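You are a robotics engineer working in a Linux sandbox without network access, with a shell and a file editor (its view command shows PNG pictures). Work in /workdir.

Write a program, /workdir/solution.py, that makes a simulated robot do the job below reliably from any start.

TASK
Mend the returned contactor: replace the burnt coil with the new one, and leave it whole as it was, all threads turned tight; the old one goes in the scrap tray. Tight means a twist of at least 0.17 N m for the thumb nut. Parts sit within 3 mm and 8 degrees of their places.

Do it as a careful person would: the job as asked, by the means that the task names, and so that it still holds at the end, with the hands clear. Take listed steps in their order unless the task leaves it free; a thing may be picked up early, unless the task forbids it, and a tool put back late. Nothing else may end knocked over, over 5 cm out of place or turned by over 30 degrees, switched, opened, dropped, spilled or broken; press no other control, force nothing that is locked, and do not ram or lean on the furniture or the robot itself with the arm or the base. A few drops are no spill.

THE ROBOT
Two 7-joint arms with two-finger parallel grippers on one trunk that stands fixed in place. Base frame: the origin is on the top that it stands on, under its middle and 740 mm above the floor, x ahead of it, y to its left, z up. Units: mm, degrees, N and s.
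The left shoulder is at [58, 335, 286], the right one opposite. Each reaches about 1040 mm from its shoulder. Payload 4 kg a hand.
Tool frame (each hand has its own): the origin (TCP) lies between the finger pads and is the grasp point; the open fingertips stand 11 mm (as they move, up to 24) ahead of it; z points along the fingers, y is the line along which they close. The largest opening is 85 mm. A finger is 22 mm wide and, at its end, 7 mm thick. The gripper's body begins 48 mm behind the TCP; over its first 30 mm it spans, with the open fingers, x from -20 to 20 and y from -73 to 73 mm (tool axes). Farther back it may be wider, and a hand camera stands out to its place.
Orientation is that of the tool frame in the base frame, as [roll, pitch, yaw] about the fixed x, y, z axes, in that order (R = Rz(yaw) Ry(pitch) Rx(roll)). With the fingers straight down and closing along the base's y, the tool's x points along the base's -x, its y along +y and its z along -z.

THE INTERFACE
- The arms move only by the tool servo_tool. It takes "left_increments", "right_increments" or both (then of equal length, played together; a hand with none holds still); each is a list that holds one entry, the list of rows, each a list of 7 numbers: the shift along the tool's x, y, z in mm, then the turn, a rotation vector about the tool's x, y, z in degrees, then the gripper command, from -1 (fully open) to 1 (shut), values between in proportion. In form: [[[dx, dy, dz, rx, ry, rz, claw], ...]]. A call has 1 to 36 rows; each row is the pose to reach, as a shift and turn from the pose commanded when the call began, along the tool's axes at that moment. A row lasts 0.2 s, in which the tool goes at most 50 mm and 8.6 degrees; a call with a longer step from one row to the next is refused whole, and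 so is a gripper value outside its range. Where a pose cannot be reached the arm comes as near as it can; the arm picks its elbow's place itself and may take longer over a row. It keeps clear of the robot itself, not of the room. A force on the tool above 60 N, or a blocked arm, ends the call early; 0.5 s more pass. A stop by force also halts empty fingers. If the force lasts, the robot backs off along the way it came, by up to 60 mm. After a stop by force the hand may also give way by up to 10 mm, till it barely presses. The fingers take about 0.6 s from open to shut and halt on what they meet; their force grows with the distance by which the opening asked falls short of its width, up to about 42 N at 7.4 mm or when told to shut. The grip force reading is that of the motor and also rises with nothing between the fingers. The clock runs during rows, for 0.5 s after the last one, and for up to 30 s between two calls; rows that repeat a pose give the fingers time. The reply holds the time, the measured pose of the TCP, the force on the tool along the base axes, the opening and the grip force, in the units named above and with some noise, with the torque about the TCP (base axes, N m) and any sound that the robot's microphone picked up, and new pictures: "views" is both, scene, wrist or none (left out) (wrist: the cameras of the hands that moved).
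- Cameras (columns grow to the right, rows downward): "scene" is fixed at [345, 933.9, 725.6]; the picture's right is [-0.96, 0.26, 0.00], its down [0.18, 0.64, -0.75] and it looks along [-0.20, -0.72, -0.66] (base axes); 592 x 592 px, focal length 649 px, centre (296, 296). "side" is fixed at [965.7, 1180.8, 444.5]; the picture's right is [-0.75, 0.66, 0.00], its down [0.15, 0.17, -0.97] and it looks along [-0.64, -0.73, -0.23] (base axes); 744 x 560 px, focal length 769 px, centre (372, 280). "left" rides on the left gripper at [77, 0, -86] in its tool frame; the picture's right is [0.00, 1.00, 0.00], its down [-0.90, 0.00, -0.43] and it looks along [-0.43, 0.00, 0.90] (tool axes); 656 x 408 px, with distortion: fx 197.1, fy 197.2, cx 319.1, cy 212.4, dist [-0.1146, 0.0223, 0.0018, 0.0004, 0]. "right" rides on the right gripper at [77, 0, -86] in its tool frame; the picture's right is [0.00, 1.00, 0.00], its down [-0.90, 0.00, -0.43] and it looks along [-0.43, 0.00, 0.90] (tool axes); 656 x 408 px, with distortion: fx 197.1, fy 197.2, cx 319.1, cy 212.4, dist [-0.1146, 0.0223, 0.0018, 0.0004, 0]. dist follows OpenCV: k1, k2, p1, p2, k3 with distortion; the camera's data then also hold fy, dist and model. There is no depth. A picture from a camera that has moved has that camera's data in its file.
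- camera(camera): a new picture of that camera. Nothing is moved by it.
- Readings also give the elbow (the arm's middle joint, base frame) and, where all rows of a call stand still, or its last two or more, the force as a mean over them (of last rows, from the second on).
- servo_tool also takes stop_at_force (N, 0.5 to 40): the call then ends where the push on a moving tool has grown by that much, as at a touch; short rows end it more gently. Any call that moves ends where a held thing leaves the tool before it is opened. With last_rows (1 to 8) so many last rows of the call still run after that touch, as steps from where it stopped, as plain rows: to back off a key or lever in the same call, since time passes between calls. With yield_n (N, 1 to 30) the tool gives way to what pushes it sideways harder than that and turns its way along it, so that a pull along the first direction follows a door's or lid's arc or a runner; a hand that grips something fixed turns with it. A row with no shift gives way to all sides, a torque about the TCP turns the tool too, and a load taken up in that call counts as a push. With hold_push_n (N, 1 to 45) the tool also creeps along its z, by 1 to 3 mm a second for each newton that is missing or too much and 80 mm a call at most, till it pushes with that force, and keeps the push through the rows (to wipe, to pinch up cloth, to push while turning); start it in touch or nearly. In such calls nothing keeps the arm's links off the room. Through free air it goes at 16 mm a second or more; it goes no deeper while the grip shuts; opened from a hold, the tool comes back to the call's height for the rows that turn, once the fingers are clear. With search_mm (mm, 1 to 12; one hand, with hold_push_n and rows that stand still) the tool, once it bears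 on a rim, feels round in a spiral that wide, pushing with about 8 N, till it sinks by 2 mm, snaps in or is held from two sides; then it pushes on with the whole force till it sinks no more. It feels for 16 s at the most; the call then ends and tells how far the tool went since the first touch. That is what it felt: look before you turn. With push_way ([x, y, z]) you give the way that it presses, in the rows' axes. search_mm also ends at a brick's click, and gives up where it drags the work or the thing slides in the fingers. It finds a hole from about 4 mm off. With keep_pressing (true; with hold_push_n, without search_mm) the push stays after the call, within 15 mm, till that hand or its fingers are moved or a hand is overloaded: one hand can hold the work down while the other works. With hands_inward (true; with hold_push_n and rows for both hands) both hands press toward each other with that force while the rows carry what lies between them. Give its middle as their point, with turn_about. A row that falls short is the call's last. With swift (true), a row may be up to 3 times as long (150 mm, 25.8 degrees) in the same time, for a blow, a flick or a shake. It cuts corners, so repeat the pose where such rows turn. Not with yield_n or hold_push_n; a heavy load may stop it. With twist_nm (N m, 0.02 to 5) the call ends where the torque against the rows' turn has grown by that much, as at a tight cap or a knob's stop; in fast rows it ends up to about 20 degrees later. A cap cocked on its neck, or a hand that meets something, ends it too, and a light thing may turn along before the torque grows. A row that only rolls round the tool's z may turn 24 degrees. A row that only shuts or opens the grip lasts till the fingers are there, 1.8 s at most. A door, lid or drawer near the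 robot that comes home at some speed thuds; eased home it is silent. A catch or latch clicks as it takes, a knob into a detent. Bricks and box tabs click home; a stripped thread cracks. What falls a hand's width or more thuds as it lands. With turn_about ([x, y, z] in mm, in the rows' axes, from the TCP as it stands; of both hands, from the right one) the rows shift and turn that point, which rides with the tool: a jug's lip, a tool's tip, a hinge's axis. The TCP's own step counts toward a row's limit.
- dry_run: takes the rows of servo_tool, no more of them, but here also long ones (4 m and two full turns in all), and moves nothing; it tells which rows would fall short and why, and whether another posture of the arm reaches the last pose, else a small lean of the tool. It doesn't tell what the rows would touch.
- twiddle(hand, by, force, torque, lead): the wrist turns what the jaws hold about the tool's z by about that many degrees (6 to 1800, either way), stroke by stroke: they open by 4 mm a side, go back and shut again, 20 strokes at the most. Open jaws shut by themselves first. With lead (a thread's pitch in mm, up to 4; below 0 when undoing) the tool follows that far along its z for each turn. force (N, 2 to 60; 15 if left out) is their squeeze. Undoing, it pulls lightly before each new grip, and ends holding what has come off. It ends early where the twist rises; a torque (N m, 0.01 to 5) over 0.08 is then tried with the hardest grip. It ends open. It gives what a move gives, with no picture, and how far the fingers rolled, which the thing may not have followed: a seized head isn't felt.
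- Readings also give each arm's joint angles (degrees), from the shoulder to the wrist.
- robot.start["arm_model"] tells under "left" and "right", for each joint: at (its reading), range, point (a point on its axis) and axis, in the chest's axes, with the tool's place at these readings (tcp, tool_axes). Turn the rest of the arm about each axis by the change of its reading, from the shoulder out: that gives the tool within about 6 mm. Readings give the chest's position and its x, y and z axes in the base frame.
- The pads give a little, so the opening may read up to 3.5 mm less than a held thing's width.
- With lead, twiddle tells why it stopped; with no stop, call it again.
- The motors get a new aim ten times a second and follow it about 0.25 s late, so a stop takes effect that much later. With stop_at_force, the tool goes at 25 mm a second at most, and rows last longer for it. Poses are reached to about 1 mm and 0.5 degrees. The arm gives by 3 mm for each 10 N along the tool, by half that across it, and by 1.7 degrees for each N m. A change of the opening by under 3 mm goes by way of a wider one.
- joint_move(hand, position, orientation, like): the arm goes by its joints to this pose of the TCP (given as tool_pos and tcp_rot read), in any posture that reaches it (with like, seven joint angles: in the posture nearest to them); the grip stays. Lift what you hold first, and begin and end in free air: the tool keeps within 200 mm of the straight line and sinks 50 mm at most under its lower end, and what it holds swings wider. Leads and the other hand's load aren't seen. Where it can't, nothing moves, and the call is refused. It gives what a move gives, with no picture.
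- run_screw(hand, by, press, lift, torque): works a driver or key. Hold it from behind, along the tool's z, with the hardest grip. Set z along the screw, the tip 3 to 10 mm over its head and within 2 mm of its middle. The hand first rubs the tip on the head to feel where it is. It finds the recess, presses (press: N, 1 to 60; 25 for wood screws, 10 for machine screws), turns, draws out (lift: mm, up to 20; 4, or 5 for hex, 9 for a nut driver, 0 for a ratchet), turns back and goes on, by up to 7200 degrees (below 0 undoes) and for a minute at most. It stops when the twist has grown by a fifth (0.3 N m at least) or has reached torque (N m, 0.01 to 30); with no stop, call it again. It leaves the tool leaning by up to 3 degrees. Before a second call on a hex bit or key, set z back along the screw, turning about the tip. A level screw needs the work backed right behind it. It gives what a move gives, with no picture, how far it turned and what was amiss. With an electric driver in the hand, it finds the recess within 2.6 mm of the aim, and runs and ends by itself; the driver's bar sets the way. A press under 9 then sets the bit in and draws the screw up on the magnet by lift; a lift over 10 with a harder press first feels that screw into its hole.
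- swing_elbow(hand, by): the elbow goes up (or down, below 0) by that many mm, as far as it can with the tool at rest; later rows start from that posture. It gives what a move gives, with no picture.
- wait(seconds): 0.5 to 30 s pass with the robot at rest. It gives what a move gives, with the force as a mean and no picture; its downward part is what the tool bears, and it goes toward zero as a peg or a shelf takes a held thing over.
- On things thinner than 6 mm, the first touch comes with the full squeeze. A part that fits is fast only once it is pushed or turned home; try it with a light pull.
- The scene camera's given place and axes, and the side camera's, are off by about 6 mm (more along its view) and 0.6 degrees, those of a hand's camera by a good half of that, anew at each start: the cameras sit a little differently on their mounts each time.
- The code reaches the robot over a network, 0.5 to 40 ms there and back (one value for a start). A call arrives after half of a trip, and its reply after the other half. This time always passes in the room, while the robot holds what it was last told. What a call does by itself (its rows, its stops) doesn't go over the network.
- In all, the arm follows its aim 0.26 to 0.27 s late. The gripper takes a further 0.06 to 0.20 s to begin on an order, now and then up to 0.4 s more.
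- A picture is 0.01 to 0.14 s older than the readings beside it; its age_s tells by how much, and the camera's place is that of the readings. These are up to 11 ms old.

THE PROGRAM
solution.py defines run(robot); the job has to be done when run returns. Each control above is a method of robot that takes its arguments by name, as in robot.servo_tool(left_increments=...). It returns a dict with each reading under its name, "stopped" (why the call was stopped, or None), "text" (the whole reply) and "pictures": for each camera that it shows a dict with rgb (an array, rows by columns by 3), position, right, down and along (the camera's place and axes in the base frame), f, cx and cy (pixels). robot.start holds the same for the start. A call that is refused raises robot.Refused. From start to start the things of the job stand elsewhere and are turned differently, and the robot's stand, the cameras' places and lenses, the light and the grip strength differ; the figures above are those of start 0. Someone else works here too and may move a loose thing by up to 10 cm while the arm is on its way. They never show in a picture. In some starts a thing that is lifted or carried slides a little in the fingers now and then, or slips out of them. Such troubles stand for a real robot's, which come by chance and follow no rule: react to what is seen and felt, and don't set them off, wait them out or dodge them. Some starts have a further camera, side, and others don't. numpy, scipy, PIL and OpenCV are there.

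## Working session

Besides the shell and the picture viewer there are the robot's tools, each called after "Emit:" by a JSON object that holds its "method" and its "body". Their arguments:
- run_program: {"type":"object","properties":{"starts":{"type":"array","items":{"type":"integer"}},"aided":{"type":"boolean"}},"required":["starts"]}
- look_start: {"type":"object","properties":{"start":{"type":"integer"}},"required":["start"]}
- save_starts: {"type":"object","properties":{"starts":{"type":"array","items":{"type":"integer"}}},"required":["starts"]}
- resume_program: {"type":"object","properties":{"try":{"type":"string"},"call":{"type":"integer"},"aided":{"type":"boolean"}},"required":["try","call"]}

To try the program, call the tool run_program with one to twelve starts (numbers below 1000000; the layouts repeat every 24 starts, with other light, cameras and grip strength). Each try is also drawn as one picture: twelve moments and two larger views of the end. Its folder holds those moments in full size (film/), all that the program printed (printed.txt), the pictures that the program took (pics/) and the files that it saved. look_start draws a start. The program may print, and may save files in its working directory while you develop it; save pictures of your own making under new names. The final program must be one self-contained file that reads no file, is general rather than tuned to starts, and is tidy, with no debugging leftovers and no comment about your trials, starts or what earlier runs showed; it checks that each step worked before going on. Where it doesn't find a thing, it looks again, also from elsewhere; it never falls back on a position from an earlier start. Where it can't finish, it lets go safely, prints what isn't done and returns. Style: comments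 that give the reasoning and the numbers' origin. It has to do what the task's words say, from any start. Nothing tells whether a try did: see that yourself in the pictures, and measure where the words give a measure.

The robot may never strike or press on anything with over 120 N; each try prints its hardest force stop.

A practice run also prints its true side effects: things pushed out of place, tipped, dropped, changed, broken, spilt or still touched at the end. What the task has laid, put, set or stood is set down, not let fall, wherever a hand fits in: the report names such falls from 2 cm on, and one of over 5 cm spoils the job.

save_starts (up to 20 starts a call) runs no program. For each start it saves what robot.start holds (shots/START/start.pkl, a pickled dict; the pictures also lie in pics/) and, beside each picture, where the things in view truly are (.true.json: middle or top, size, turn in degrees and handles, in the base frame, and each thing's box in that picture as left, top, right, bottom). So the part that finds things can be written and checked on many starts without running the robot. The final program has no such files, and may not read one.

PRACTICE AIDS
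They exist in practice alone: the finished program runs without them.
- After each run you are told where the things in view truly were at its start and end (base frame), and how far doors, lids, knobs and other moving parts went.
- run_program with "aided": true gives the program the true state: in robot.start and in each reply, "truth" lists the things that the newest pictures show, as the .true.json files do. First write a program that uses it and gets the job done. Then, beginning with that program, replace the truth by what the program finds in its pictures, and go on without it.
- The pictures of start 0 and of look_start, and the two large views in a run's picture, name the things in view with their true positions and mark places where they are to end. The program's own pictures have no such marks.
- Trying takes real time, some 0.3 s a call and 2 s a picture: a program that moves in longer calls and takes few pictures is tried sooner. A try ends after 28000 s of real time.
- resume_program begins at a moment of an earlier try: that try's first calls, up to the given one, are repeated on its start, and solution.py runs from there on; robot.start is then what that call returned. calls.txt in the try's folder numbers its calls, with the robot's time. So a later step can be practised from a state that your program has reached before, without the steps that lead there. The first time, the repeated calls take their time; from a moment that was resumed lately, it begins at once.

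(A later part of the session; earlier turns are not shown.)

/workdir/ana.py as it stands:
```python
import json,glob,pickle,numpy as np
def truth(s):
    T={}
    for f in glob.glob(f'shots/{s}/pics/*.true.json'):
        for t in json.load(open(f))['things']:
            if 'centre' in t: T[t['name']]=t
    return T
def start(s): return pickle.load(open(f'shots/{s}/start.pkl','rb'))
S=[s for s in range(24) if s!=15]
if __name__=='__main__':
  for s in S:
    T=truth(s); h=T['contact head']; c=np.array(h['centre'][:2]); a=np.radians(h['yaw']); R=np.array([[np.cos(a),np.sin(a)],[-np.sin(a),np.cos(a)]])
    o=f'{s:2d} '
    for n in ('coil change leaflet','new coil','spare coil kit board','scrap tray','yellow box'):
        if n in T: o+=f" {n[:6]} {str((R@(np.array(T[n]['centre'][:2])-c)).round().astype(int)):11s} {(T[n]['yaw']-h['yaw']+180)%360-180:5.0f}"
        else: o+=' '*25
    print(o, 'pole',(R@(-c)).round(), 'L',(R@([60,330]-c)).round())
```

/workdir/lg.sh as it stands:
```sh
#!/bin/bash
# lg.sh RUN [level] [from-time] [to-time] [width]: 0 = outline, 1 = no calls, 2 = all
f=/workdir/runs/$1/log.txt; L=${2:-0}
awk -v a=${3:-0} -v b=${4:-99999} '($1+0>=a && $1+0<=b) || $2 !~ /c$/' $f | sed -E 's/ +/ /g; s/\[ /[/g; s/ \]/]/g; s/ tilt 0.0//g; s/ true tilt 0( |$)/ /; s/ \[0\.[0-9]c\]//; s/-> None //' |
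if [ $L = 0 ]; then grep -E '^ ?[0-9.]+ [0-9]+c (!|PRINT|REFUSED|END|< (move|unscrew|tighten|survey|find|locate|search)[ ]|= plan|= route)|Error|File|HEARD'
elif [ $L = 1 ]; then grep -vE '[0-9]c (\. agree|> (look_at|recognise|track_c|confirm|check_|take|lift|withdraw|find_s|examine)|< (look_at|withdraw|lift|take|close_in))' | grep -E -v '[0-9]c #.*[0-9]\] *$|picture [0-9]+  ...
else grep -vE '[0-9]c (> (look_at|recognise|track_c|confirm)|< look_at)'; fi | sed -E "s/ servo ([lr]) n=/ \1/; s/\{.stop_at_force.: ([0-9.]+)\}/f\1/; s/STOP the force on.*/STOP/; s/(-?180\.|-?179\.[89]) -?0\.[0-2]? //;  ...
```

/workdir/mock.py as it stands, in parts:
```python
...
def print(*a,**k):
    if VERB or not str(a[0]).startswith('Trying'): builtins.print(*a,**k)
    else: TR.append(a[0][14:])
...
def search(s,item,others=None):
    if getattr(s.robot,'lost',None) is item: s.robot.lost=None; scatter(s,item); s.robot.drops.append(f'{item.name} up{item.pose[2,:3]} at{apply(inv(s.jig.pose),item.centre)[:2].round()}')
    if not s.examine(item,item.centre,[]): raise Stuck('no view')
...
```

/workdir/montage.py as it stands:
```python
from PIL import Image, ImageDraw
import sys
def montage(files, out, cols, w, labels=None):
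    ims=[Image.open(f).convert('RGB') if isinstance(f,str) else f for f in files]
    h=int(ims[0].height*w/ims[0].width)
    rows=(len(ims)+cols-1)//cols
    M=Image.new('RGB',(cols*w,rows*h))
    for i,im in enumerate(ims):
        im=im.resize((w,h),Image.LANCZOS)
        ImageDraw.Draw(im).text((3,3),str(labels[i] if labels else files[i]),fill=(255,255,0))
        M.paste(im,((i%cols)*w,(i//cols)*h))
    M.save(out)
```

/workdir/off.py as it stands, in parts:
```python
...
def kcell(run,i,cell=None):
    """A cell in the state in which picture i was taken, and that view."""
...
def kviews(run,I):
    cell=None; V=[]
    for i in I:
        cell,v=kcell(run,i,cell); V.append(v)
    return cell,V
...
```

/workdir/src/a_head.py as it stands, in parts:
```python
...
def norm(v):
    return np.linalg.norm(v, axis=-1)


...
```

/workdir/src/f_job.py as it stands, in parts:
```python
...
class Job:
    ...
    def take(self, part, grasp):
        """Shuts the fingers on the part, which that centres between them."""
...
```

Emit:
{"method": "run_program", "body": {"starts": [26,27,32,34,35,37,42,45], "aided": true}}

```text
start 26: the program did not end by itself; ended at 529 s after 206 calls; force stops 0; side effects: none; picture: runs/036_start26/film.png
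truly, at the start (base frame, mm): new coil middle [153.0, -420.0, 21.0], turned 103.0 degrees; contact head middle [60.0, -175.0, 79.0], turned 90.0 degrees; thumb nut middle [60.0, -209.0, 110.0], turned 90.0 degrees; thumb nut middle [60.0, -141.0, 110.0], turned 90.0 degrees; burnt coil middle [61.0, -175.0, 42.0], turned 90.0 degrees; scrap tray top [51.0, 156.0, 4.0], turned 65.0 degrees; spare coil kit board middle [137.0, -503.0, 4.0], turned 108.0 degrees
truly, at the end (base frame, mm): new coil middle [153.0, -420.0, 21.0], turned 103.0 degrees; sprung armature middle [-61.0, -177.0, 21.0], turned 30.0 degrees; contact head middle [219.0, 65.0, 23.0], turned -120.0 degrees; thumb nut middle [200.0, -73.0, 9.0], turned -142.0 degrees; thumb nut middle [200.0, -175.0, 9.0], turned 4.0 degrees; burnt coil middle [151.0, -121.0, 22.0], turned 75.0 degrees; scrap tray top [51.0, 156.0, 4.0], turned 65.0 degrees; magnet housing middle [60.0, -174.0, 62.0], turned 90.0 degrees; repair jig middle [60.0, -175.0, 9.0], turned 90.0 degrees; scrap tray middle [51.0, 156.0, 15.0], turned 65.0 degrees; coil change leaflet middle [-226.0, -208.0, 133.0], turned 105.0 degrees; yellow box middle [-100.0, 305.0, 8.0], turned 91.0 degrees; spare coil kit board middle [137.0, -503.0, 4.0], turned 108.0 degrees
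Trying again: a part slipped out of the fingers.

start 27: the program ran to its end; ended at 972 s after 436 calls; force stops 0; side effects: none; picture: runs/036_start27/film.png
truly, at the start (base frame, mm): new coil middle [526.0, 711.0, 21.0], turned -151.0 degrees; contact head middle [364.0, 378.0, 79.0], turned -135.0 degrees; thumb nut middle [388.0, 402.0, 110.0], turned -135.0 degrees; thumb nut middle [340.0, 354.0, 110.0], turned -135.0 degrees; burnt coil middle [363.0, 379.0, 42.0], turned -135.0 degrees; scrap tray top [125.0, 140.0, 4.0], turned -124.0 degrees; spare coil kit board middle [558.0, 629.0, 4.0], turned -171.0 degrees; coil change leaflet middle [569.0, 181.0, 133.0], turned -124.0 degrees; magnet housing middle [364.0, 378.0, 62.0], turned -135.0 degrees; repair jig middle [364.0, 378.0, 9.0], turned -135.0 degrees; yellow box middle [138.0, -74.0, 8.0], turned -134.0 degrees; scrap tray middle [125.0, 140.0, 15.0], turned -124.0 degrees
truly, at the end (base frame, mm): new coil middle [362.0, 379.0, 42.0], turned -135.0 degrees; contact head middle [363.0, 378.0, 79.0], turned -135.0 degrees; thumb nut middle [388.0, 402.0, 110.0], turned -58.0 degrees; thumb nut middle [339.0, 354.0, 110.0], turned -157.0 degrees; burnt coil middle [126.0, 133.0, 21.0], turned 106.0 degrees; scrap tray top [125.0, 140.0, 4.0], turned -124.0 degrees; magnet housing middle [364.0, 378.0, 62.0], turned -136.0 degrees; repair jig middle [364.0, 378.0, 9.0], turned -135.0 degrees; coil change leaflet middle [569.0, 181.0, 133.0], turned -124.0 degrees; spare coil kit board middle [558.0, 629.0, 4.0], turned -171.0 degrees; scrap tray middle [125.0, 140.0, 15.0], turned -124.0 degrees
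Trying again: a part slipped out of the fingers.
The contactor is mended.

start 32: the program ran to its end; ended at 1505 s after 634 calls; force stops 0; side effects: none; picture: runs/036_start32/film.png
truly, at the start (base frame, mm): new coil middle [182.0, 346.0, 17.0], turned -173.0 degrees; contact head middle [140.0, 175.0, 79.0], turned -90.0 degrees; thumb nut middle [140.0, 209.0, 110.0], turned -90.0 degrees; thumb nut middle [140.0, 141.0, 110.0], turned -90.0 degrees; burnt coil middle [138.0, 175.0, 42.0], turned -90.0 degrees; scrap tray top [94.0, -188.0, 4.0], turned -97.0 degrees; coil change leaflet middle [369.0, 202.0, 133.0], turned -100.0 degrees; magnet housing middle [140.0, 175.0, 62.0], turned -90.0 degrees; repair jig middle [140.0, 175.0, 9.0], turned -90.0 degrees
truly, at the end (base frame, mm): new coil middle [139.0, 175.0, 42.0], turned -89.0 degrees; contact head middle [140.0, 174.0, 79.0], turned -90.0 degrees; thumb nut middle [0.0, 155.0, 9.0], turned -153.0 degrees; thumb nut middle [566.0, -741.0, 12.0], turned -124.0 degrees; burnt coil middle [98.0, -183.0, 21.0], turned -121.0 degrees; scrap tray top [94.0, -188.0, 4.0], turned -97.0 degrees; scrap tray middle [94.0, -188.0, 15.0], turned -97.0 degrees; magnet housing middle [140.0, 175.0, 62.0], turned -90.0 degrees; repair jig middle [140.0, 175.0, 9.0], turned -90.0 degrees; yellow box middle [300.0, -305.0, 8.0], turned -89.0 degrees; coil change leaflet middle [369.0, 202.0, 133.0], turned -100.0 degrees; spare coil kit board middle [88.0, 453.0, 4.0], turned -90.0 degrees
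Trying again: a part slipped out of the fingers.
Trying again: the fingers met something beside the armature.
Trying again: a part slipped out of the fingers.
Trying again: a part slipped out of the fingers.
Stopped: the thumb nut is nowhere to be seen. Not done: put on and tighten a thumb nut; put on and tighten a thumb nut.

start 34: the program ran to its end; ended at 1043 s after 474 calls; force stops 0; side effects: none; picture: runs/036_start34/film.png
truly, at the start (base frame, mm): new coil middle [197.0, 318.0, 17.0], turned 80.0 degrees; contact head middle [140.0, 175.0, 79.0], turned -90.0 degrees; thumb nut middle [140.0, 209.0, 110.0], turned -90.0 degrees; thumb nut middle [140.0, 141.0, 110.0], turned -90.0 degrees; burnt coil middle [138.0, 175.0, 42.0], turned -90.0 degrees; scrap tray top [58.0, -149.0, 4.0], turned -92.0 degrees; coil change leaflet middle [442.0, 132.0, 133.0], turned -85.0 degrees; magnet housing middle [140.0, 175.0, 62.0], turned -90.0 degrees; repair jig middle [140.0, 175.0, 9.0], turned -90.0 degrees; yellow box middle [300.0, -305.0, 8.0], turned -89.0 degrees
truly, at the end (base frame, mm): new coil middle [139.0, 176.0, 42.0], turned -91.0 degrees; contact head middle [140.0, 175.0, 79.0], turned -91.0 degrees; thumb nut middle [141.0, 209.0, 110.0], turned 148.0 degrees; thumb nut middle [140.0, 141.0, 110.0], turned 94.0 degrees; burnt coil middle [60.0, -130.0, 21.0], turned -121.0 degrees; scrap tray top [58.0, -149.0, 4.0], turned -92.0 degrees; magnet housing middle [140.0, 175.0, 62.0], turned -91.0 degrees; repair jig middle [140.0, 175.0, 9.0], turned -90.0 degrees; coil change leaflet middle [442.0, 132.0, 133.0], turned -85.0 degrees; spare coil kit board middle [108.0, 465.0, 4.0], turned -74.0 degrees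; scrap tray middle [58.0, -149.0, 15.0], turned -92.0 degrees
Trying again: a part slipped out of the fingers.
Trying again: the thumb nut is not where it was.
The contactor is mended.

start 35: the program ran to its end; ended at 1155 s after 524 calls; force stops 0; side effects: none; picture: runs/036_start35/film.png
truly, at the start (base frame, mm): new coil middle [453.0, 435.0, 17.0], turned -6.0 degrees; contact head middle [294.0, 378.0, 79.0], turned -135.0 degrees; thumb nut middle [318.0, 402.0, 110.0], turned -135.0 degrees; thumb nut middle [269.0, 354.0, 110.0], turned -135.0 degrees; burnt coil middle [292.0, 379.0, 42.0], turned -135.0 degrees; scrap tray top [94.0, 170.0, 4.0], turned -141.0 degrees; coil change leaflet middle [522.0, 176.0, 133.0], turned -122.0 degrees; magnet housing middle [294.0, 378.0, 62.0], turned -135.0 degrees; repair jig middle [294.0, 378.0, 9.0], turned -135.0 degrees; spare coil kit board middle [434.0, 621.0, 4.0], turned -147.0 degrees; scrap tray middle [94.0, 170.0, 15.0], turned -141.0 degrees; yellow box middle [67.0, -74.0, 8.0], turned -134.0 degrees
truly, at the end (base frame, mm): new coil middle [293.0, 380.0, 42.0], turned -136.0 degrees; contact head middle [294.0, 379.0, 79.0], turned -136.0 degrees; thumb nut middle [318.0, 402.0, 110.0], turned 126.0 degrees; thumb nut middle [269.0, 355.0, 110.0], turned 126.0 degrees; burnt coil middle [92.0, 140.0, 21.0], turned 105.0 degrees; scrap tray top [94.0, 170.0, 4.0], turned -141.0 degrees; magnet housing middle [294.0, 379.0, 62.0], turned -136.0 degrees; repair jig middle [293.0, 378.0, 9.0], turned -135.0 degrees; coil change leaflet middle [522.0, 176.0, 133.0], turned -122.0 degrees; spare coil kit board middle [434.0, 621.0, 4.0], turned -147.0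 degrees; scrap tray middle [94.0, 170.0, 15.0], turned -141.0 degrees; yellow box middle [67.0, -74.0, 8.0], turned -134.0 degrees
Trying again: a part slipped out of the fingers.
Trying again: a part slipped out of the fingers.
Trying again: the armature is not where it was.
Trying again: the armature has shifted.
Trying again: a part slipped out of the fingers.
Trying again: a part slipped out of the fingers.
The contactor is mended.

start 37: the program ran to its end; ended at 976 s after 435 calls; force stops 0; side effects: none; picture: runs/036_start37/film.png
truly, at the start (base frame, mm): new coil middle [154.0, 465.0, 25.0], turned -54.0 degrees; contact head middle [140.0, 175.0, 79.0], turned -90.0 degrees; thumb nut middle [140.0, 209.0, 110.0], turned -90.0 degrees; thumb nut middle [140.0, 141.0, 110.0], turned -90.0 degrees; burnt coil middle [138.0, 175.0, 42.0], turned -90.0 degrees; scrap tray top [73.0, -166.0, 4.0], turned -105.0 degrees; coil change leaflet middle [438.0, 133.0, 133.0], turned -76.0 degrees; magnet housing middle [140.0, 175.0, 62.0], turned -90.0 degrees; repair jig middle [140.0, 175.0, 9.0], turned -90.0 degrees
truly, at the end (base frame, mm): new coil middle [137.0, 174.0, 42.0], turned -90.0 degrees; contact head middle [139.0, 174.0, 79.0], turned -90.0 degrees; thumb nut middle [139.0, 209.0, 110.0], turned 142.0 degrees; thumb nut middle [139.0, 141.0, 110.0], turned 123.0 degrees; burnt coil middle [77.0, -162.0, 21.0], turned -122.0 degrees; scrap tray top [73.0, -166.0, 4.0], turned -105.0 degrees; magnet housing middle [139.0, 175.0, 62.0], turned -90.0 degrees; repair jig middle [140.0, 175.0, 9.0], turned -90.0 degrees; coil change leaflet middle [438.0, 133.0, 133.0], turned -76.0 degrees; spare coil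 kit board middle [118.0, 481.0, 4.0], turned -96.0 degrees; scrap tray middle [73.0, -166.0, 15.0], turned -105.0 degrees
Trying again: a part slipped out of the fingers.
The contactor is mended.

start 42: the program did not end by itself; ended at 505 s after 195 calls; force stops 0; side effects: rw burnt on the floor; rw burnt was dropped, not set down; picture: runs/036_start42/film.png
truly, at the start (base frame, mm): new coil middle [87.0, -91.0, 25.0], turned 64.0 degrees; contact head middle [10.0, 175.0, 79.0], turned 90.0 degrees; thumb nut middle [10.0, 141.0, 110.0], turned 90.0 degrees; thumb nut middle [10.0, 209.0, 110.0], turned 90.0 degrees; burnt coil middle [12.0, 175.0, 42.0], turned 90.0 degrees; scrap tray top [40.0, 490.0, 4.0], turned 96.0 degrees
truly, at the end (base frame, mm): new coil middle [87.0, -91.0, 25.0], turned 64.0 degrees; sprung armature middle [171.0, 216.0, 21.0], turned 60.0 degrees; contact head middle [-113.0, -176.0, 23.0], turned 120.0 degrees; thumb nut middle [172.0, 35.0, 9.0], turned -51.0 degrees; thumb nut middle [150.0, 133.0, 9.0], turned -50.0 degrees; burnt coil middle [608.0, -106.0, -722.0], turned 174.0 degrees; scrap tray top [40.0, 490.0, 4.0], turned 96.0 degrees; magnet housing middle [10.0, 176.0, 62.0], turned 90.0 degrees; repair jig middle [10.0, 175.0, 9.0], turned 90.0 degrees; coil change leaflet middle [-261.0, 281.0, 133.0], turned 86.0 degrees; scrap tray middle [40.0, 490.0, 15.0], turned 96.0 degrees; spare coil kit board middle [57.0, -141.0, 4.0], turned 116.0 degrees
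Trying again: a part slipped out of the fingers.

start 45: the program ran to its end; ended at 918 s after 399 calls; force stops 0; side effects: none; picture: runs/036_start45/film.png
truly, at the start (base frame, mm): new coil middle [153.0, 371.0, 17.0], turned -68.0 degrees; contact head middle [140.0, 175.0, 79.0], turned -90.0 degrees; thumb nut middle [140.0, 209.0, 110.0], turned -90.0 degrees; thumb nut middle [140.0, 141.0, 110.0], turned -90.0 degrees; burnt coil middle [138.0, 175.0, 42.0], turned -90.0 degrees; scrap tray top [92.0, -148.0, 4.0], turned -95.0 degrees; coil change leaflet middle [444.0, 202.0, 133.0], turned -82.0 degrees; magnet housing middle [140.0, 175.0, 62.0], turned -90.0 degrees; repair jig middle [140.0, 175.0, 9.0], turned -90.0 degrees; scrap tray middle [92.0, -148.0, 15.0], turned -95.0 degrees
truly, at the end (base frame, mm): new coil middle [138.0, 175.0, 42.0], turned -91.0 degrees; sprung armature middle [140.0, 175.0, 70.0], turned -91.0 degrees; contact head middle [140.0, 175.0, 79.0], turned -91.0 degrees; thumb nut middle [140.0, 209.0, 110.0], turned 130.0 degrees; thumb nut middle [139.0, 141.0, 110.0], turned 116.0 degrees; burnt coil middle [95.0, -129.0, 21.0], turned -120.0 degrees; scrap tray top [92.0, -148.0, 4.0], turned -95.0 degrees; magnet housing middle [140.0, 175.0, 62.0], turned -91.0 degrees; repair jig middle [140.0, 175.0, 9.0], turned -90.0 degrees; coil change leaflet middle [444.0, 202.0, 133.0], turned -82.0 degrees; spare coil kit board middle [63.0, 505.0, 4.0], turned -86.0 degrees; scrap tray middle [92.0, -148.0, 15.0], turned -95.0 degrees
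The contactor is mended.
```

```bash
cd /workdir && for r in 26 42; do echo == $r; tail -12 runs/036_start$r/log.txt | sed -E 's/ +/ /g' | cut -c1-220; tail -3 runs/036_start$r/calls.txt; tail -5 runs/036_start$r/printed.txt; ls -la --time-style=full-iso runs/036_start$r | head -12; ls -la --time-style=full-iso runs/036_start$r/keep | sed -n '4p;$p'; done
```

```text
== 26
 529.5 40c < look_at -> views[45, 46, 47] [0.2c]
 529.5 40c > recognise(burnt coil, views[45, 46, 47], [ 60.5 -175.6 145.4], 35, list11)
 529.5 40c . agree burnt coil e=0.49 c=-0.42 q=0.28 at [ 89.7 -166.1 15.1] yaw 89.1 tilt 98.8
 529.5 41c . agree burnt coil e=0.55 c=-0.46 q=0.32 at [ 53.3 -164.5 20.3] yaw 89.4 tilt 96.4
 529.5 41c . agree burnt coil e=0.51 c=-0.49 q=0.26 at [ 53.4 -171.3 20.6] yaw -35.2 tilt 97.3
 529.5 41c . agree burnt coil e=0.49 c=-0.48 q=0.25 at [ 84.2 -170.6 17. ] yaw 149.8 tilt 82.6
 529.5 41c . agree burnt coil e=0.44 c=-0.48 q=0.19 at [ 31.6 -164.8 13.4] yaw -90.5 tilt 91.3
 529.5 41c . agree burnt coil e=0.50 c=-0.56 q=0.22 at [ 83.7 -147. 20.5] yaw -95.0 tilt 78.2
 529.5 41c . agree burnt coil e=0.25 c=-0.94 q=-0.22 at [ 60.3 -175.4 137. ] yaw 86.2 tilt 7.7
 529.5 41c . agree burnt coil e=0.41 c=-0.85 q=-0.01 at [ 51.9 -173.7 23.4] yaw 81.5 tilt 15.7
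 529.5 41c . agree burnt coil e=0.50 c=-0.84 q=0.08 at [ 54.2 -168. 49.6] yaw 89.7 tilt 10.8
 529.5 41c . agree burnt coil e=0.49 c=-0.84 q=0.07 at [ 54.2 -168. 49.9] yaw 89.7 tilt 10.8
204 526.5 s camera
205 529.5 s servo_tool
206 529.5 s camera
Trying again: a part slipped out of the fingers.
total 1216
drwxr-xr-x  5 agent agent    4096 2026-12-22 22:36:09.640738468 +0000 .
drwxr-xr-x 88 agent agent    4096 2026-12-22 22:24:34.824705251 +0000 ..
-rw-r--r--  1 agent agent    4404 1970-01-01 00:00:00.000000000 +0000 calls.txt
drwxr-xr-x  2 agent agent    4096 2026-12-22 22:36:09.612738466 +0000 film
-rw-r--r--  1 agent agent 1013311 1970-01-01 00:00:00.000000000 +0000 film.png
drwxr-xr-x  2 agent agent    4096 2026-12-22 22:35:44.472737264 +0000 keep
-rw-r--r--  1 agent agent   62244 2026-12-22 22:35:45.740737325 +0000 log.txt
drwxr-xr-x  2 agent agent    4096 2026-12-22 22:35:44.450840565 +0000 pics
-rw-r--r--  1 agent agent      49 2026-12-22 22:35:33.044736718 +0000 printed.txt
-rw-r--r--  1 agent agent  126306 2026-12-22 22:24:04.354879192 +0000 solution.py
-rw-r--r-- 1 agent agent 519180 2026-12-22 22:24:04.936376229 +0000 000.pkl
-rw-r--r-- 1 agent agent 379736 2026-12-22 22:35:44.475067561 +0000 047.pkl
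== 42
 505.1 32c < look_at -> views[48, 49, 50] [0.4c]
 505.1 32c > recognise(burnt coil, views[48, 49, 50], [ 11.3 176.5 144.6], 35, list11)
 505.1 32c . agree burnt coil e=0.43 c=-0.40 q=0.23 at [ 4.7 184.4 15.6] yaw 89.7 tilt 88.5
 505.1 32c . agree burnt coil e=0.46 c=-0.46 q=0.23 at [ 4.2 177.8 18.5] yaw 110.1 tilt 89.4
 505.1 32c . agree burnt coil e=0.46 c=-0.46 q=0.23 at [ 35.4 179. 18.6] yaw -39.4 tilt 91.8
 505.1 32c . agree burnt coil e=0.46 c=-0.49 q=0.21 at [ 34.8 177.2 21. ] yaw -113.9 tilt 91.3
 505.1 33c . agree burnt coil e=0.42 c=-0.48 q=0.18 at [ 3.6 176.5 20.2] yaw -152.8 tilt 90.5
 505.1 33c . agree burnt coil e=0.45 c=-0.37 q=0.27 at [ 36.7 181.1 8.8] yaw 80.1 tilt 93.3
 505.1 33c . agree burnt coil e=0.22 c=-0.90 q=-0.23 at [ 11.9 175.7 130.5] yaw 91.6 tilt 2.6
 505.1 33c . agree burnt coil e=0.44 c=-0.83 q=0.03 at [ 1.4 171.2 16.2] yaw 90.3 tilt 20.0
 505.1 33c . agree burnt coil e=0.44 c=-0.82 q=0.03 at [ 1.4 170.9 16.3] yaw 90.1 tilt 21.3
 505.1 33c . agree burnt coil e=0.31 c=-0.78 q=-0.08 at [ 6.5 177.3 25.2] yaw 86.8 tilt 11.8
193 501.2 s camera
194 505.1 s servo_tool
195 505.2 s camera
Trying again: a part slipped out of the fingers.
total 1272
drwxr-xr-x  5 agent agent    4096 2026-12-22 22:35:43.980737241 +0000 .
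drwxr-xr-x 88 agent agent    4096 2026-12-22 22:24:34.824705251 +0000 ..
-rw-r--r--  1 agent agent    4133 1970-01-01 00:00:00.000000000 +0000 calls.txt
drwxr-xr-x  2 agent agent    4096 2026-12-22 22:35:43.900737237 +0000 film
-rw-r--r--  1 agent agent 1075299 1970-01-01 00:00:00.000000000 +0000 film.png
drwxr-xr-x  2 agent agent    4096 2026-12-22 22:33:29.172730796 +0000 keep
-rw-r--r--  1 agent agent   58299 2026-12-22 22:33:30.144730843 +0000 log.txt
drwxr-xr-x  2 agent agent    4096 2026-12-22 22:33:29.157304122 +0000 pics
-rw-r--r--  1 agent agent      49 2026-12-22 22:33:20.328730373 +0000 printed.txt
-rw-r--r--  1 agent agent  126306 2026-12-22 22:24:30.522711905 +0000 solution.py
-rw-r--r-- 1 agent agent 492581 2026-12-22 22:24:31.390064988 +0000 000.pkl
-rw-r--r-- 1 agent agent 368526 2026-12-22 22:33:29.175787690 +0000 050.pkl
```

```bash
cd /workdir && grep -h -E 'FORCED' runs/036_*/log.txt | sed -E 's/ +/ /g' | cut -c1-120; free -m; nproc
```

```text
 296.4 21c PRINT FORCED DROP thumb nut from [388.3 402. 148.5]
 551.5 42c PRINT FORCED DROP armature from [176.1 11.1 178.3]
 891.1 66c PRINT FORCED DROP thumb nut from [123.5 140.8 160.8]
 966.7 74c PRINT FORCED DROP thumb nut from [197.6 -53. 230.4]
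 359.9 24c PRINT FORCED DROP head from [140.8 175.6 106.4]
 442.7 29c PRINT FORCED DROP burnt coil from [138.9 176.7 63.7]
 538.0 43c PRINT FORCED DROP new coil from [ 0.6 154.7 88. ]
 463.3 28c PRINT FORCED DROP burnt coil from [291.7 379.5 78.2]
 682.8 51c PRINT FORCED DROP armature from [167.5 534.2 58.8]
 811.0 59c PRINT FORCED DROP head from [648.3 533.5 90.9]
 485.3 32c PRINT FORCED DROP burnt coil from [169.6 -44.8 155.9]
 445.0 26c PRINT FORCED DROP burnt coil from [138.3 174.7 66.3]
               total        used        free      shared  buff/cache   available
Mem:            3984         353        3488          13         373        3631
Swap:              0           0           0
2
```

```bash
cd /workdir && cat off.py | head -70; cat > t24.py <<'EOF'
from off import *
import resource, time
run='036_start26'
cell=kcell(run,47); views=kviews(run,[45,46,47],cell) if False else None
EOF
grep -n "def kviews" -A14 off.py
```

```text
import sys,glob,pickle,time
for f in ('a_head','b_models','c_vision','d_arm','e_cell','f_job'): exec(compile(open(f'/workdir/src/{f}.py').read(),f'/workdir/src/{f}.py','exec'))
from montage import *
import ana
np.set_printoptions(precision=1,suppress=True,linewidth=170)
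class Fake:
    class Refused(Exception): pass
    def __init__(s,start): s.start=start
if __name__=='__main__':
    st=ana.start(6); print(st.keys()); print(st['arm_model']['left'])
    c=Cell(Fake(st))
    for p in c.parts: print(p.name,len(p.attitudes),[np.round(R[2],2).tolist() for R in p.attitudes], len(resting_attitudes(p.shape)))
    for a in c.arms:
        print(a.shoulder,a.polar(a.aim),a.posture(a.aim[None]),a.reading('joint angles'),a.reading('elbow'),a.joint_points()[3])
def kload(run,i):
    s=pickle.load(open(glob.glob(f'/workdir/runs/{run}/keep')[0]+f'/{i:03d}.pkl','rb')); s['pic']['rgb']=cv2.imdecode(s['pic']['rgb'],1); return s
def kcount(run): return len(glob.glob(f'/workdir/runs/{run}/keep/*.pkl'))
def kcell(run,i,cell=None):
    """A cell in the state in which picture i was taken, and that view."""
    s=kload(run,i)
    if cell is None:
        ks=[kload(run,k) for k in range(4)]; cell=Cell(Fake({**ks[0]['reply'],'pictures':{k['cam']:k['pic'] for k in ks[::-1] if 'poses' not in k}}))
    cell.reply.update(s['reply'])
    if 'poses' in s:
        for t,(n,p) in zip((cell.jig,cell.housing,cell.tray,cell.board,cell.leaflet,*cell.parts),s['poses']): t.pose=p
        for p,f in zip(cell.parts,s['fitted']): p.fitted=f
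        if cell.leaflet.pose is not None: cell.easel.pose=cell.leaflet.pose@frame(R=LEAFLET_LEAN.T)
        for a in cell.arms:
            a.camera.mount,a.camera.stiffness=s['mounts'][a.name]; a.held=None; a.aim=a.pose; a.opening=float(a.reading('grip_width'))
            if a.name in s['held']: a.held,a.hold=cell.parts[s['held'][a.name][0]],s['held'][a.name][1]
    if s['cam'] in('left','right'):
        a=cell.arms[s['cam']=='right']
        cell.robot.camera=lambda camera: {'pictures':{camera:s['pic']}}
        v=a.look(); v.tool=a.pose
    else: v=cell.room_view(s['pic'])
    v.rgb=s['pic']['rgb']; v.truth=s['truth']; v.tag=s['tag']; v.idx=i
    return cell,v
def kviews(run,I):
    cell=None; V=[]
    for i in I:
        cell,v=kcell(run,i,cell); V.append(v)
    return cell,V
def overlay(v,things,others=(),size=500,centre=None,half=None):
    c=things[0].centre if centre is None else centre
    uv=v.project(c)[0]; h=half or things[0].shape.radius/v.pixel(c)*1.15; k=size/(2*h)
    M=np.array([[k,0,size/2-k*uv[0]],[0,k,size/2-k*uv[1]]])
    im=cv2.warpAffine(v.rgb,M,(size,size),flags=cv2.INTER_CUBIC); im=(255*(im/255.)**.75).astype('u1')
    for th in things:
        p,a,f,px,cl=match_edges(v,th,[t for t in (*things,*others) if t is not th],2)
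        for q,r,c_ in zip(v.project(p)[0],f/px,cl):
            q=M[:,:2]@q+M[:,2]; cv2.circle(im,(int(q[0]*16),int(q[1]*16)),24,(0,255,0) if abs(r)<.8 and c_>.4 else (255,0,255),-1,cv2.LINE_AA,4)
    return Image.fromarray(im)
def show(run,I,cols=3,w=520,crop=None):
    ims=[]
    for i in I:
        im=Image.fromarray(kload(run,i)['pic']['rgb'])
        if crop: im=im.crop(crop)
        elif im.size!=(656,408):
            c=Image.new('RGB',(656,408)); im.thumbnail((656,408)); c.paste(im); im=c
        ims.append(im)
    montage(ims,'/workdir/pics/m.png',cols,w,[f"{i} {kload(run,i)['tag']}" for i in I])
def diff(a,b):
    D=inv(b)@a; return np.r_[D[:3,3],rotvec(D[:3,:3])]
38:def kviews(run,I):
39-    cell=None; V=[]
40-    for i in I:
41-        cell,v=kcell(run,i,cell); V.append(v)
42-    return cell,V
43-def overlay(v,things,others=(),size=500,centre=None,half=None):
44-    c=things[0].centre if centre is None else centre
45-    uv=v.project(c)[0]; h=half or things[0].shape.radius/v.pixel(c)*1.15; k=size/(2*h)
46-    M=np.array([[k,0,size/2-k*uv[0]],[0,k,size/2-k*uv[1]]])
47-    im=cv2.warpAffine(v.rgb,M,(size,size),flags=cv2.INTER_CUBIC); im=(255*(im/255.)**.75).astype('u1')
48-    for th in things:
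49-        p,a,f,px,cl=match_edges(v,th,[t for t in (*things,*others) if t is not th],2)
50-        for q,r,c_ in zip(v.project(p)[0],f/px,cl):
51-            q=M[:,:2]@q+M[:,2]; cv2.circle(im,(int(q[0]*16),int(q[1]*16)),24,(0,255,0) if abs(r)<.8 and c_>.4 else (255,0,255),-1,cv2.LINE_AA,4)
52-    return Image.fromarray(im)
```

```bash
cd /workdir && cat > t25.py <<'EOF'
import glob,re,numpy as np
for f in sorted(glob.glob('runs/0[23]*/log.txt')):
    L=open(f).read().splitlines()
    for i,l in enumerate(L):
        if 'PRINT Trying again: a part slipped' in l:
            j=max(k for k in range(i) if ' servo ' in L[k])
            if 'FORCED' in L[j-1]: continue
            k=max(k for k in range(j) if '> take(' in L[k])
            t0=float(L[k].split()[0]); name=re.search(r'take\((.*?),',L[k])[1]
            p0=re.search(r'-> \[(.*?)\]',L[k+1])[1]
            m=re.search(r'n=(\d+) \[(.*?)\].*?-> \[(.*?)\]',L[j]); row=re.search(r'row (\d+)',L[j])
            where=L[j+1].split('!')[1].split()[0] if '!' in L[j+1] else '?'
            nx=[x for x in L[i:] if '< locate' in x][:1]
            end=re.search(r'c=\[(.*?)\].*?tilt (\S+)',nx[0]) if nx else None
            a=lambda s: np.array(s.split(),float)
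            print(f.split('/')[1], name, where, 'dt %.1f'%(float(L[j].split()[0])-t0), 'moved',(a(m[3])-a(p0)).round(), 'z',a(m[3])[2].round(), 'row',row and row[1],'/',m[1], 'landed %.0f from hand, tilt %s'%(np.linalg.norm((a(end[1])-a(m[3]))[:2]),end[2]) if end else '')
EOF
python3 t25.py
```

```text
021_start3 thumb nut set_down dt 14.4 moved [ 96. -46. -95.] z 40.0 row 10 / 10 landed 7 from hand, tilt 0.0
021_start3 burnt coil lift dt 5.7 moved [-1.  0. 81.] z 139.0 row 8 / 9 landed 2 from hand, tilt 179.1
021_start3 head lift dt 3.1 moved [ 0. -1. 56.] z 90.0 row None / 6 landed 43 from hand, tilt 90.0
021_start3 head lift dt 3.0 moved [ 1. -0. 57.] z 104.0 row None / 6 landed 34 from hand, tilt 90.0
021_start3 head lift dt 3.5 moved [ 2. -0. 55.] z 104.0 row 6 / 6 landed 15 from hand, tilt 90.0
023_start18 armature set_down dt 9.8 moved [  62. -205.  139.] z 228.0 row 15 / 36 landed 205 from hand, tilt 180.0
023_start3 armature lift dt 4.8 moved [-1. -2. 70.] z 159.0 row 7 / 7 landed 20 from hand, tilt 100.1
023_start3 armature lift dt 3.3 moved [-1.  1. 55.] z 90.0 row 6 / 6 landed 32 from hand, tilt 163.8
025_start0 armature lift dt 3.5 moved [-0.  0. 55.] z 96.0 row 6 / 6 landed 33 from hand, tilt 62.2
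025_start0 thumb nut lift dt 3.2 moved [ 0. -1. 57.] z 84.0 row None / 6 landed 41 from hand, tilt 180.0
025_start13 head set_down dt 8.0 moved [  37. -160.   43.] z 135.0 row 12 / 14 landed 22 from hand, tilt 0.0
025_start14 new coil lift dt 3.3 moved [ 0. -0. 55.] z 94.0 row 6 / 6 landed 8 from hand, tilt 12.7
027_start0 thumb nut set_down dt 11.9 moved [ 100. -194.  -17.] z 118.0 row 13 / 15 landed 95 from hand, tilt 90.0
027_start0 new coil lift dt 3.6 moved [-0. -1. 55.] z 93.0 row 6 / 6 landed 2 from hand, tilt 12.9
027_start0 armature insert dt 6.2 moved [-129.  -61.  131.] z 171.0 row 13 / 13 landed 135 from hand, tilt 64.3
027_start10 head insert dt 5.3 moved [ -2.  35. 137.] z 173.0 row 9 / 17 landed 76 from hand, tilt 0.0
027_start2 new coil lift dt 6.1 moved [-0. -2. 96.] z 152.0 row 9 / 9 
028_start17 new coil insert dt 6.2 moved [-10. -18. 131.] z 171.0 row 8 / 20 landed 89 from hand, tilt 90.0
028_start2 thumb nut lift dt 4.2 moved [ 0. -0. 60.] z 87.0 row 3 / 3 landed 53 from hand, tilt 90.0
028_start21 new coil insert dt 5.7 moved [-31. -53. 137.] z 170.0 row 10 / 15 landed 104 from hand, tilt 76.6
031_start1 burnt coil lift dt 3.5 moved [-0.  0. 24.] z 81.0 row None / 8 landed 1 from hand, tilt 0.3
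031_start12 armature insert dt 6.3 moved [ -14. -157.  136.] z 176.0 row 13 / 16 landed 183 from hand, tilt 143.6
031_start2 thumb nut set_down dt 11.7 moved [142. -31. -28.] z 108.0 row 12 / 13 landed 9 from hand, tilt 0.0
031_start2 new coil insert dt 6.0 moved [-50.  27. 208.] z 240.0 row 12 / 22 landed 53 from hand, tilt 90.0
036_start26 burnt coil set_down dt 9.2 moved [168.  80. 106.] z 164.0 row 11 / 27 
036_start35 head lift dt 5.3 moved [-0.  2. 67.] z 159.0 row 6 / 6 landed 2 from hand, tilt 0.3
036_start37 armature lift dt 3.3 moved [-2. -1. 50.] z 90.0 row 6 / 6 landed 1 from hand, tilt 0.0
```

```bash
cd /workdir && ./lg.sh 036_start42 2 440 490 230 | grep -v '\. agree' | tail -22; ./lg.sh 036_start32 2 930 1100 200 | grep -vE '\. agree|picture' | head -50
```

```text
 473.3 31c #178 picture 45 right
 473.3 31c < track_contactor housing: c=[9.8 175.5 62.] yaw 90.2 | err [-0.2 -0.5 0.] dyaw 0.2
 473.3 31c < confirm -> 0.82 burnt coil: c=[11.4 176.3 40.5] yaw 91.2 | err [0.4 0.3 -0.5] dyaw 0.2
 474.4 31c #179 r1 [0.6 -0.1 0. -0. -0. -0.5] -> [10.7 176.5 143.1] [91.] F [-0.1 -0.1 -0.1] T -0.04 w 68.3 0.0 q [2 88 57 -3] el3 
 478.6 31c #180 r18 [0. 0.2 86.4 0. 0.1 -0.] f5 -> [11.1 176.6 57.6] [91.] F [-0.8 0.2 -0.6] T 0.01 w 68.3 0.0 q [1 92 45 -4] el4 
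 478.6 31c #181 picture 46 right
 478.6 31c < track_contactor housing: c=[10.2 175.3 62.] yaw 90.4 | err [0.2 -0.7 0.] dyaw 0.4
 478.6 31c < confirm -> 1.99 burnt coil: c=[11.8 177.2 40.5] yaw 90.7 | err [0.8 1.2 -0.5] dyaw -0.3
 479.5 31c #182 r1 [0.8 0.5 -0.1 0. 0.1 0.4] f5 -> [10.4 177.4 59.1] [91.] F [0.1 -0.1 0.1] T -0.03 w 68.3 0.1 q [1 92 45 -4] el1 
 479.5 31c < close_in burnt coil: c=[11.8 177.2 40.5] yaw 90.7 | err [0.8 1.2 -0.5] dyaw -0.3
 479.5 31c > take(burnt coil, Grasp(right at [0. -1.5 33.] y=[0. -1. 0.] z=[0. 0. -1.] w=45.0 o=67))
 480.8 31c #183 r2 [0. 0. 0.] -> [10.4 177.5 59.1] [91.] F [-1.1 -0.8 -0.5] T 0.01 w 44.8 36.4 q [1 92 45 -4] el1 
 480.8 31c < take burnt coil: c=[11.8 177.2 40.5] yaw 90.7 | err [0.8 1.2 -0.5] dyaw -0.3
 480.8 31c > lift(right)
 483.0 31c #184 r8 [-0. 0. -23.] -> [11.7 178. 80.6] [91.] F [0.1 0.4 -1.] T 0.0 w 44.8 36.7 q [1 91 48 -4] el6 
 485.3 31c #185 r9 [-0.3 -0. -82.3 0. 0. 0.1] -> [10.9 176.9 163.3] [91.] F [0.3 0.2 -0.2] T -0.01 w 44.8 36.4 q [2 86 60 -4] el5 
 485.3 31c #186 picture 47 right
 485.3 31c > check_hold(right, view47)
 485.3 32c < check_hold -> True burnt coil: c=[11.3 176.5 144.6] yaw 91.0 tilt 0.3 | err [0.3 0.5 -0.4] dyaw 0.0 hold [-0.4 -1.2 34.2] [0.2 0.1 0.]
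 485.3 32c < lift -> None
 485.3 32c > set_down(burnt coil, Step(Grasp(right at [0. -1.5 33.] y=[0. -1. 0.] z=[0. 0. -1.] w=45.0 o=67) -> [168.5 -44.6 0.1] yaw 59.9 last=False), False)
 485.3 32c PRINT FORCED DROP burnt coil from [169.6 -44.8 155.9]
 933.3 71c #402 r20 [0. 0. 0. 0. 0. -142.5] -> [-35.6 179.1 128.7] [82.2] F [0.4 0.4 0.5] T -0.01 w 85.2 0.0 q [-31 86 59 -38] el96 
 936.1 71c #403 r11 [0. -0. 0. 0. -0. -67.5] -> [-35.7 178.9 128.6] [149.7] F [-0.5 0.1 -0.4] T -0.03 w 85.2 0.0 q [-48 86 64 20] el153 
 938.4 71c #405 swing r n=0 {'by': 300} -> [-35.9 179. 128.7] [149.7] F [0.5 0.1 0.] T 0.01 w 85.2 0.0 q [-2 87 55 48] el12 SHORT 
 942.2 71c #406 r16 [-0.1 -0.9 0.1 0.2 0. -90.3] -> [-36.4 178.1 128.7] [-119.9] F [-0.5 -0.4 0.] T -0.01 w 85.2 0.0 q [-27 86 57 123] el83 
 942.2 71c < recognise -> [[-24.8 110.7 17.1] yaw -165.0 tilt 180.0, 1.13]
 942.2 71c < examine -> True thumb nut: c=[-24.8 110.7 8.6] yaw -165.0 tilt 180.0 | err [0.2 -0.3 -0.4] dyaw -83.0 true tilt 180
 942.2 71c < search thumb nut: c=[-24.8 110.7 8.6] yaw -165.0 tilt 180.0 | err [0.2 -0.3 -0.4] dyaw -83.0 true tilt 180 [1.5c]
 942.2 71c < locate thumb nut: c=[-24.8 110.7 8.6] yaw -165.0 tilt 180.0 | err [0.2 -0.3 -0.4] dyaw -83.0 true tilt 180 [5.0c]
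 942.2 71c > move(thumb nut, seat)
 942.2 74c = plan(thumb nut, seat, None) -> Step(Grasp(right at [-7. 0. -8.7] y=[0. 1. 0.] z=[0.5 -0. 0.9] w=24.7 o=47) -> [191.3 -49.3 15.6] yaw -29.0 tilt 102.0 last=False) thumb nut: c=[-24.8 110.7
 942.2 74c > close_in(thumb nut, Grasp(right at [-7. 0. -8.7] y=[0. 1. 0.] z=[0.5 -0. 0.9] w=24.7 o=47))
 946.8 74c #408 r2 [0. 0. 0.] -> [-36.5 178.2 128.8] [-120.] F [-0.9 0.7 0.4] T -0.01 w 47.1 0.1 q [-27 86 57 123] el83 
 951.2 74c #409 r19 [26.5 -69.8 50.9 -11.8 28.4 43.9] -> [10.7 120.2 77.2] [-179.7 -30.1 -165.] F [0.3 0.3 -0.4] T 0.0 w 47.1 0.1 q [-29 94 53 118] el103 
 951.2 74c < confirm -> 0.18 thumb nut: c=[-24.7 110.6 8.6] yaw -165.0 tilt 180.0 | err [0.3 -0.4 -0.4] dyaw -83.0 true tilt 180
 952.0 74c #411 r1 [-0. -0.2 -0.] -> [10.7 120.3 77.5] [-179.8 -30.1 -165.] F [-0.4 0.2 0.] T 0.02 w 47.1 0.1 q [-29 94 53 118] el103 
 954.9 74c #412 r12 [-0.1 -0. 59.9 -0.1 -0. -0.] f5 -> [-17.9 112.6 25.9] [-179.7 -30.1 -165.1] F [0.1 0. 0.] T 0.02 w 47.1 0.0 q [-28 97 44 117] el110 
 954.9 74c < confirm -> 0.16 thumb nut: c=[-24.6 110.7 8.6] yaw -165.0 tilt 180.0 | err [0.4 -0.3 -0.4] dyaw -83.0 true tilt 180
 954.9 74c < close_in thumb nut: c=[-24.6 110.7 8.6] yaw -165.0 tilt 180.0 | err [0.4 -0.3 -0.4] dyaw -83.0 true tilt 180
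 954.9 74c > take(thumb nut, Grasp(right at [-7. 0. -8.7] y=[0. 1. 0.] z=[0.5 -0. 0.9] w=24.7 o=47))
 956.3 74c #414 r2 [0. 0. 0.] -> [-17.9 113.1 26.3] [-179.8 -30.1 -165.] F [-0.6 1.3 1.5] T 0.01 w 24.6 45.0 q [-28 97 44 117] el110 
 956.3 74c < take thumb nut: c=[-24.6 110.7 8.6] yaw -165.0 tilt 180.0 | err [0.4 -0.3 -0.4] dyaw -83.0 true tilt 180
 956.3 74c > lift(right)
 958.1 74c #415 r6 [27.5 -0.1 -47.6] -> [-17.9 112. 81.] [-179.8 -30.1 -165.] F [-0.1 0.2 0.] T 0.01 w 24.6 44.7 q [-29 96 51 115] el102 
 958.1 74c > check_hold(right, view118)
 958.1 74c < check_hold -> True thumb nut: c=[-24.8 109.9 63.5] yaw -164.9 tilt 179.9 | err [0.2 -0.1 0.5] dyaw -82.9 true tilt 180 hold [1.7 -0.1 11.4] [-0. -0.1 0.]
 958.1 74c < lift -> None
 958.1 74c > set_down(thumb nut, Step(Grasp(right at [-7. 0. -8.7] y=[0. 1. 0.] z=[0.5 -0. 0.9] w=24.7 o=47) -> [191.3 -49.3 15.6] yaw -29.0 tilt 102.0 last=False), False)
 959.5 74c #417 swing r n=0 {'by': 300} -> [-18. 111.9 80.5] [-179.8 -30.1 -165.] F [0.1 0.2 0.2] T 0.01 w 24.6 44.5 q [-14 97 53 127] el52 SHORT 
 966.7 74c #418 r33 [-37.7 -139.5 -205.8 1.7 28.4 143.7] -> [149.5 13.3 240.4] [-142.4 20.2 50.5] F [0.1 0.2 -1.5] T 0.02 w 24.6 44.5 q [19 107 82 22] el35 
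 966.7 74c PRINT FORCED DROP thumb nut from [197.6 -53. 230.4]
 971.5 74c #419 r20 [-15.8 72.5 -35.8 12. -0.3 68.5] -> [198.1 -53.3 230.3] [-179.4 48. -28.8] F [-0.4 -0.3 0.8] T 0.0 w 12.4 0.0 q [35 116 87 -22] el77 HEARD thud
 971.5 74c ! set_down Mishap a part slipped out of the fingers
 971.5 74c ! move Mishap a part slipped out of the fingers
 971.5 74c ! tighten Mishap a part slipped out of the fingers
 971.5 74c PRINT Trying again: a part slipped out of the fingers.
 971.5 74c > withdraw()
 973.5 74c #420 wait r n=0 {'seconds': 1.5} -> [198.1 -53.3 230.3] [-179.4 48. -28.8] F [0.3 -0.4 -0.2] T 0.01 w 12.4 0.1 q [35 116 87 -22] el77 
 973.5 74c < withdraw -> None
 973.5 74c > tighten(thumb nut)
 973.5 74c > locate(thumb nut)
 973.5 74c > examine(thumb nut, [135.8 14.9 10.], list11)
 975.1 74c #421 r2 [0. 0. 0.] -> [198.1 -53.3 230.3] [-179.4 48. -28.8] F [-0.4 -0.2 -0.8] T 0.0 w 85.2 0.0 q [35 116 87 -22] el77 
 980.0 74c #422 r22 [-10.5 -162.3 163.2 -0.1 48. 0.9] -> [165.4 151.6 129.1] [179.8 0.3 -29.7] F [-0.7 -0.3 -0.8] T -0.01 w 85.2 0.1 q [36 93 57 -85] el97 
 981.7 74c #424 swing r n=0 {'by': 300} -> [165.5 151.9 129.6] [179.9 0.3 -29.7] F [-0.1 1.1 0.3] T 0.02 w 85.2 0.0 q [13 92 53 -99] el30 SHORT 
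 987.9 74c #425 r28 [83.8 267.4 -0.4 -0.1 0.3 -59.7] -> [104.3 -122.5 130.2] [29.9] F [-0.3 0.4 -0.4] T 0.01 w 85.2 0.1 q [6 142 33 -47] el2 
 994.4 74c #427 r29 [113.2 -124.1 0. -144.] -> [140.4 42.9 309.8] [-179.7 0.3 174.] F [0.7 -0.4 0.7] T -0.02 w 85.2 0.1 q [12 94 76 99] el9 
 997.5 74c #428 r13 [-4.7 41.7 125. 0. 0. -36.] -> [149.2 83. 184.9] [-179.6 0.1 -150.2] F [-0.2 0.6 -0.1] T 0.01 w 85.2 0.1 q [8 102 56 135] el10 
 997.5 76c < recognise -> [[146.1 44.9 38.9] yaw 8.1 tilt 109.9, -0.43] [1.3c]
 997.5 76c < examine -> False thumb nut: c=[135.8 14.9 227.4] yaw 74.8 tilt 118.1 | err [135.8 -140.1 218.4] dyaw -132.2 [1.6c]
 997.5 76c > search(thumb nut)
```

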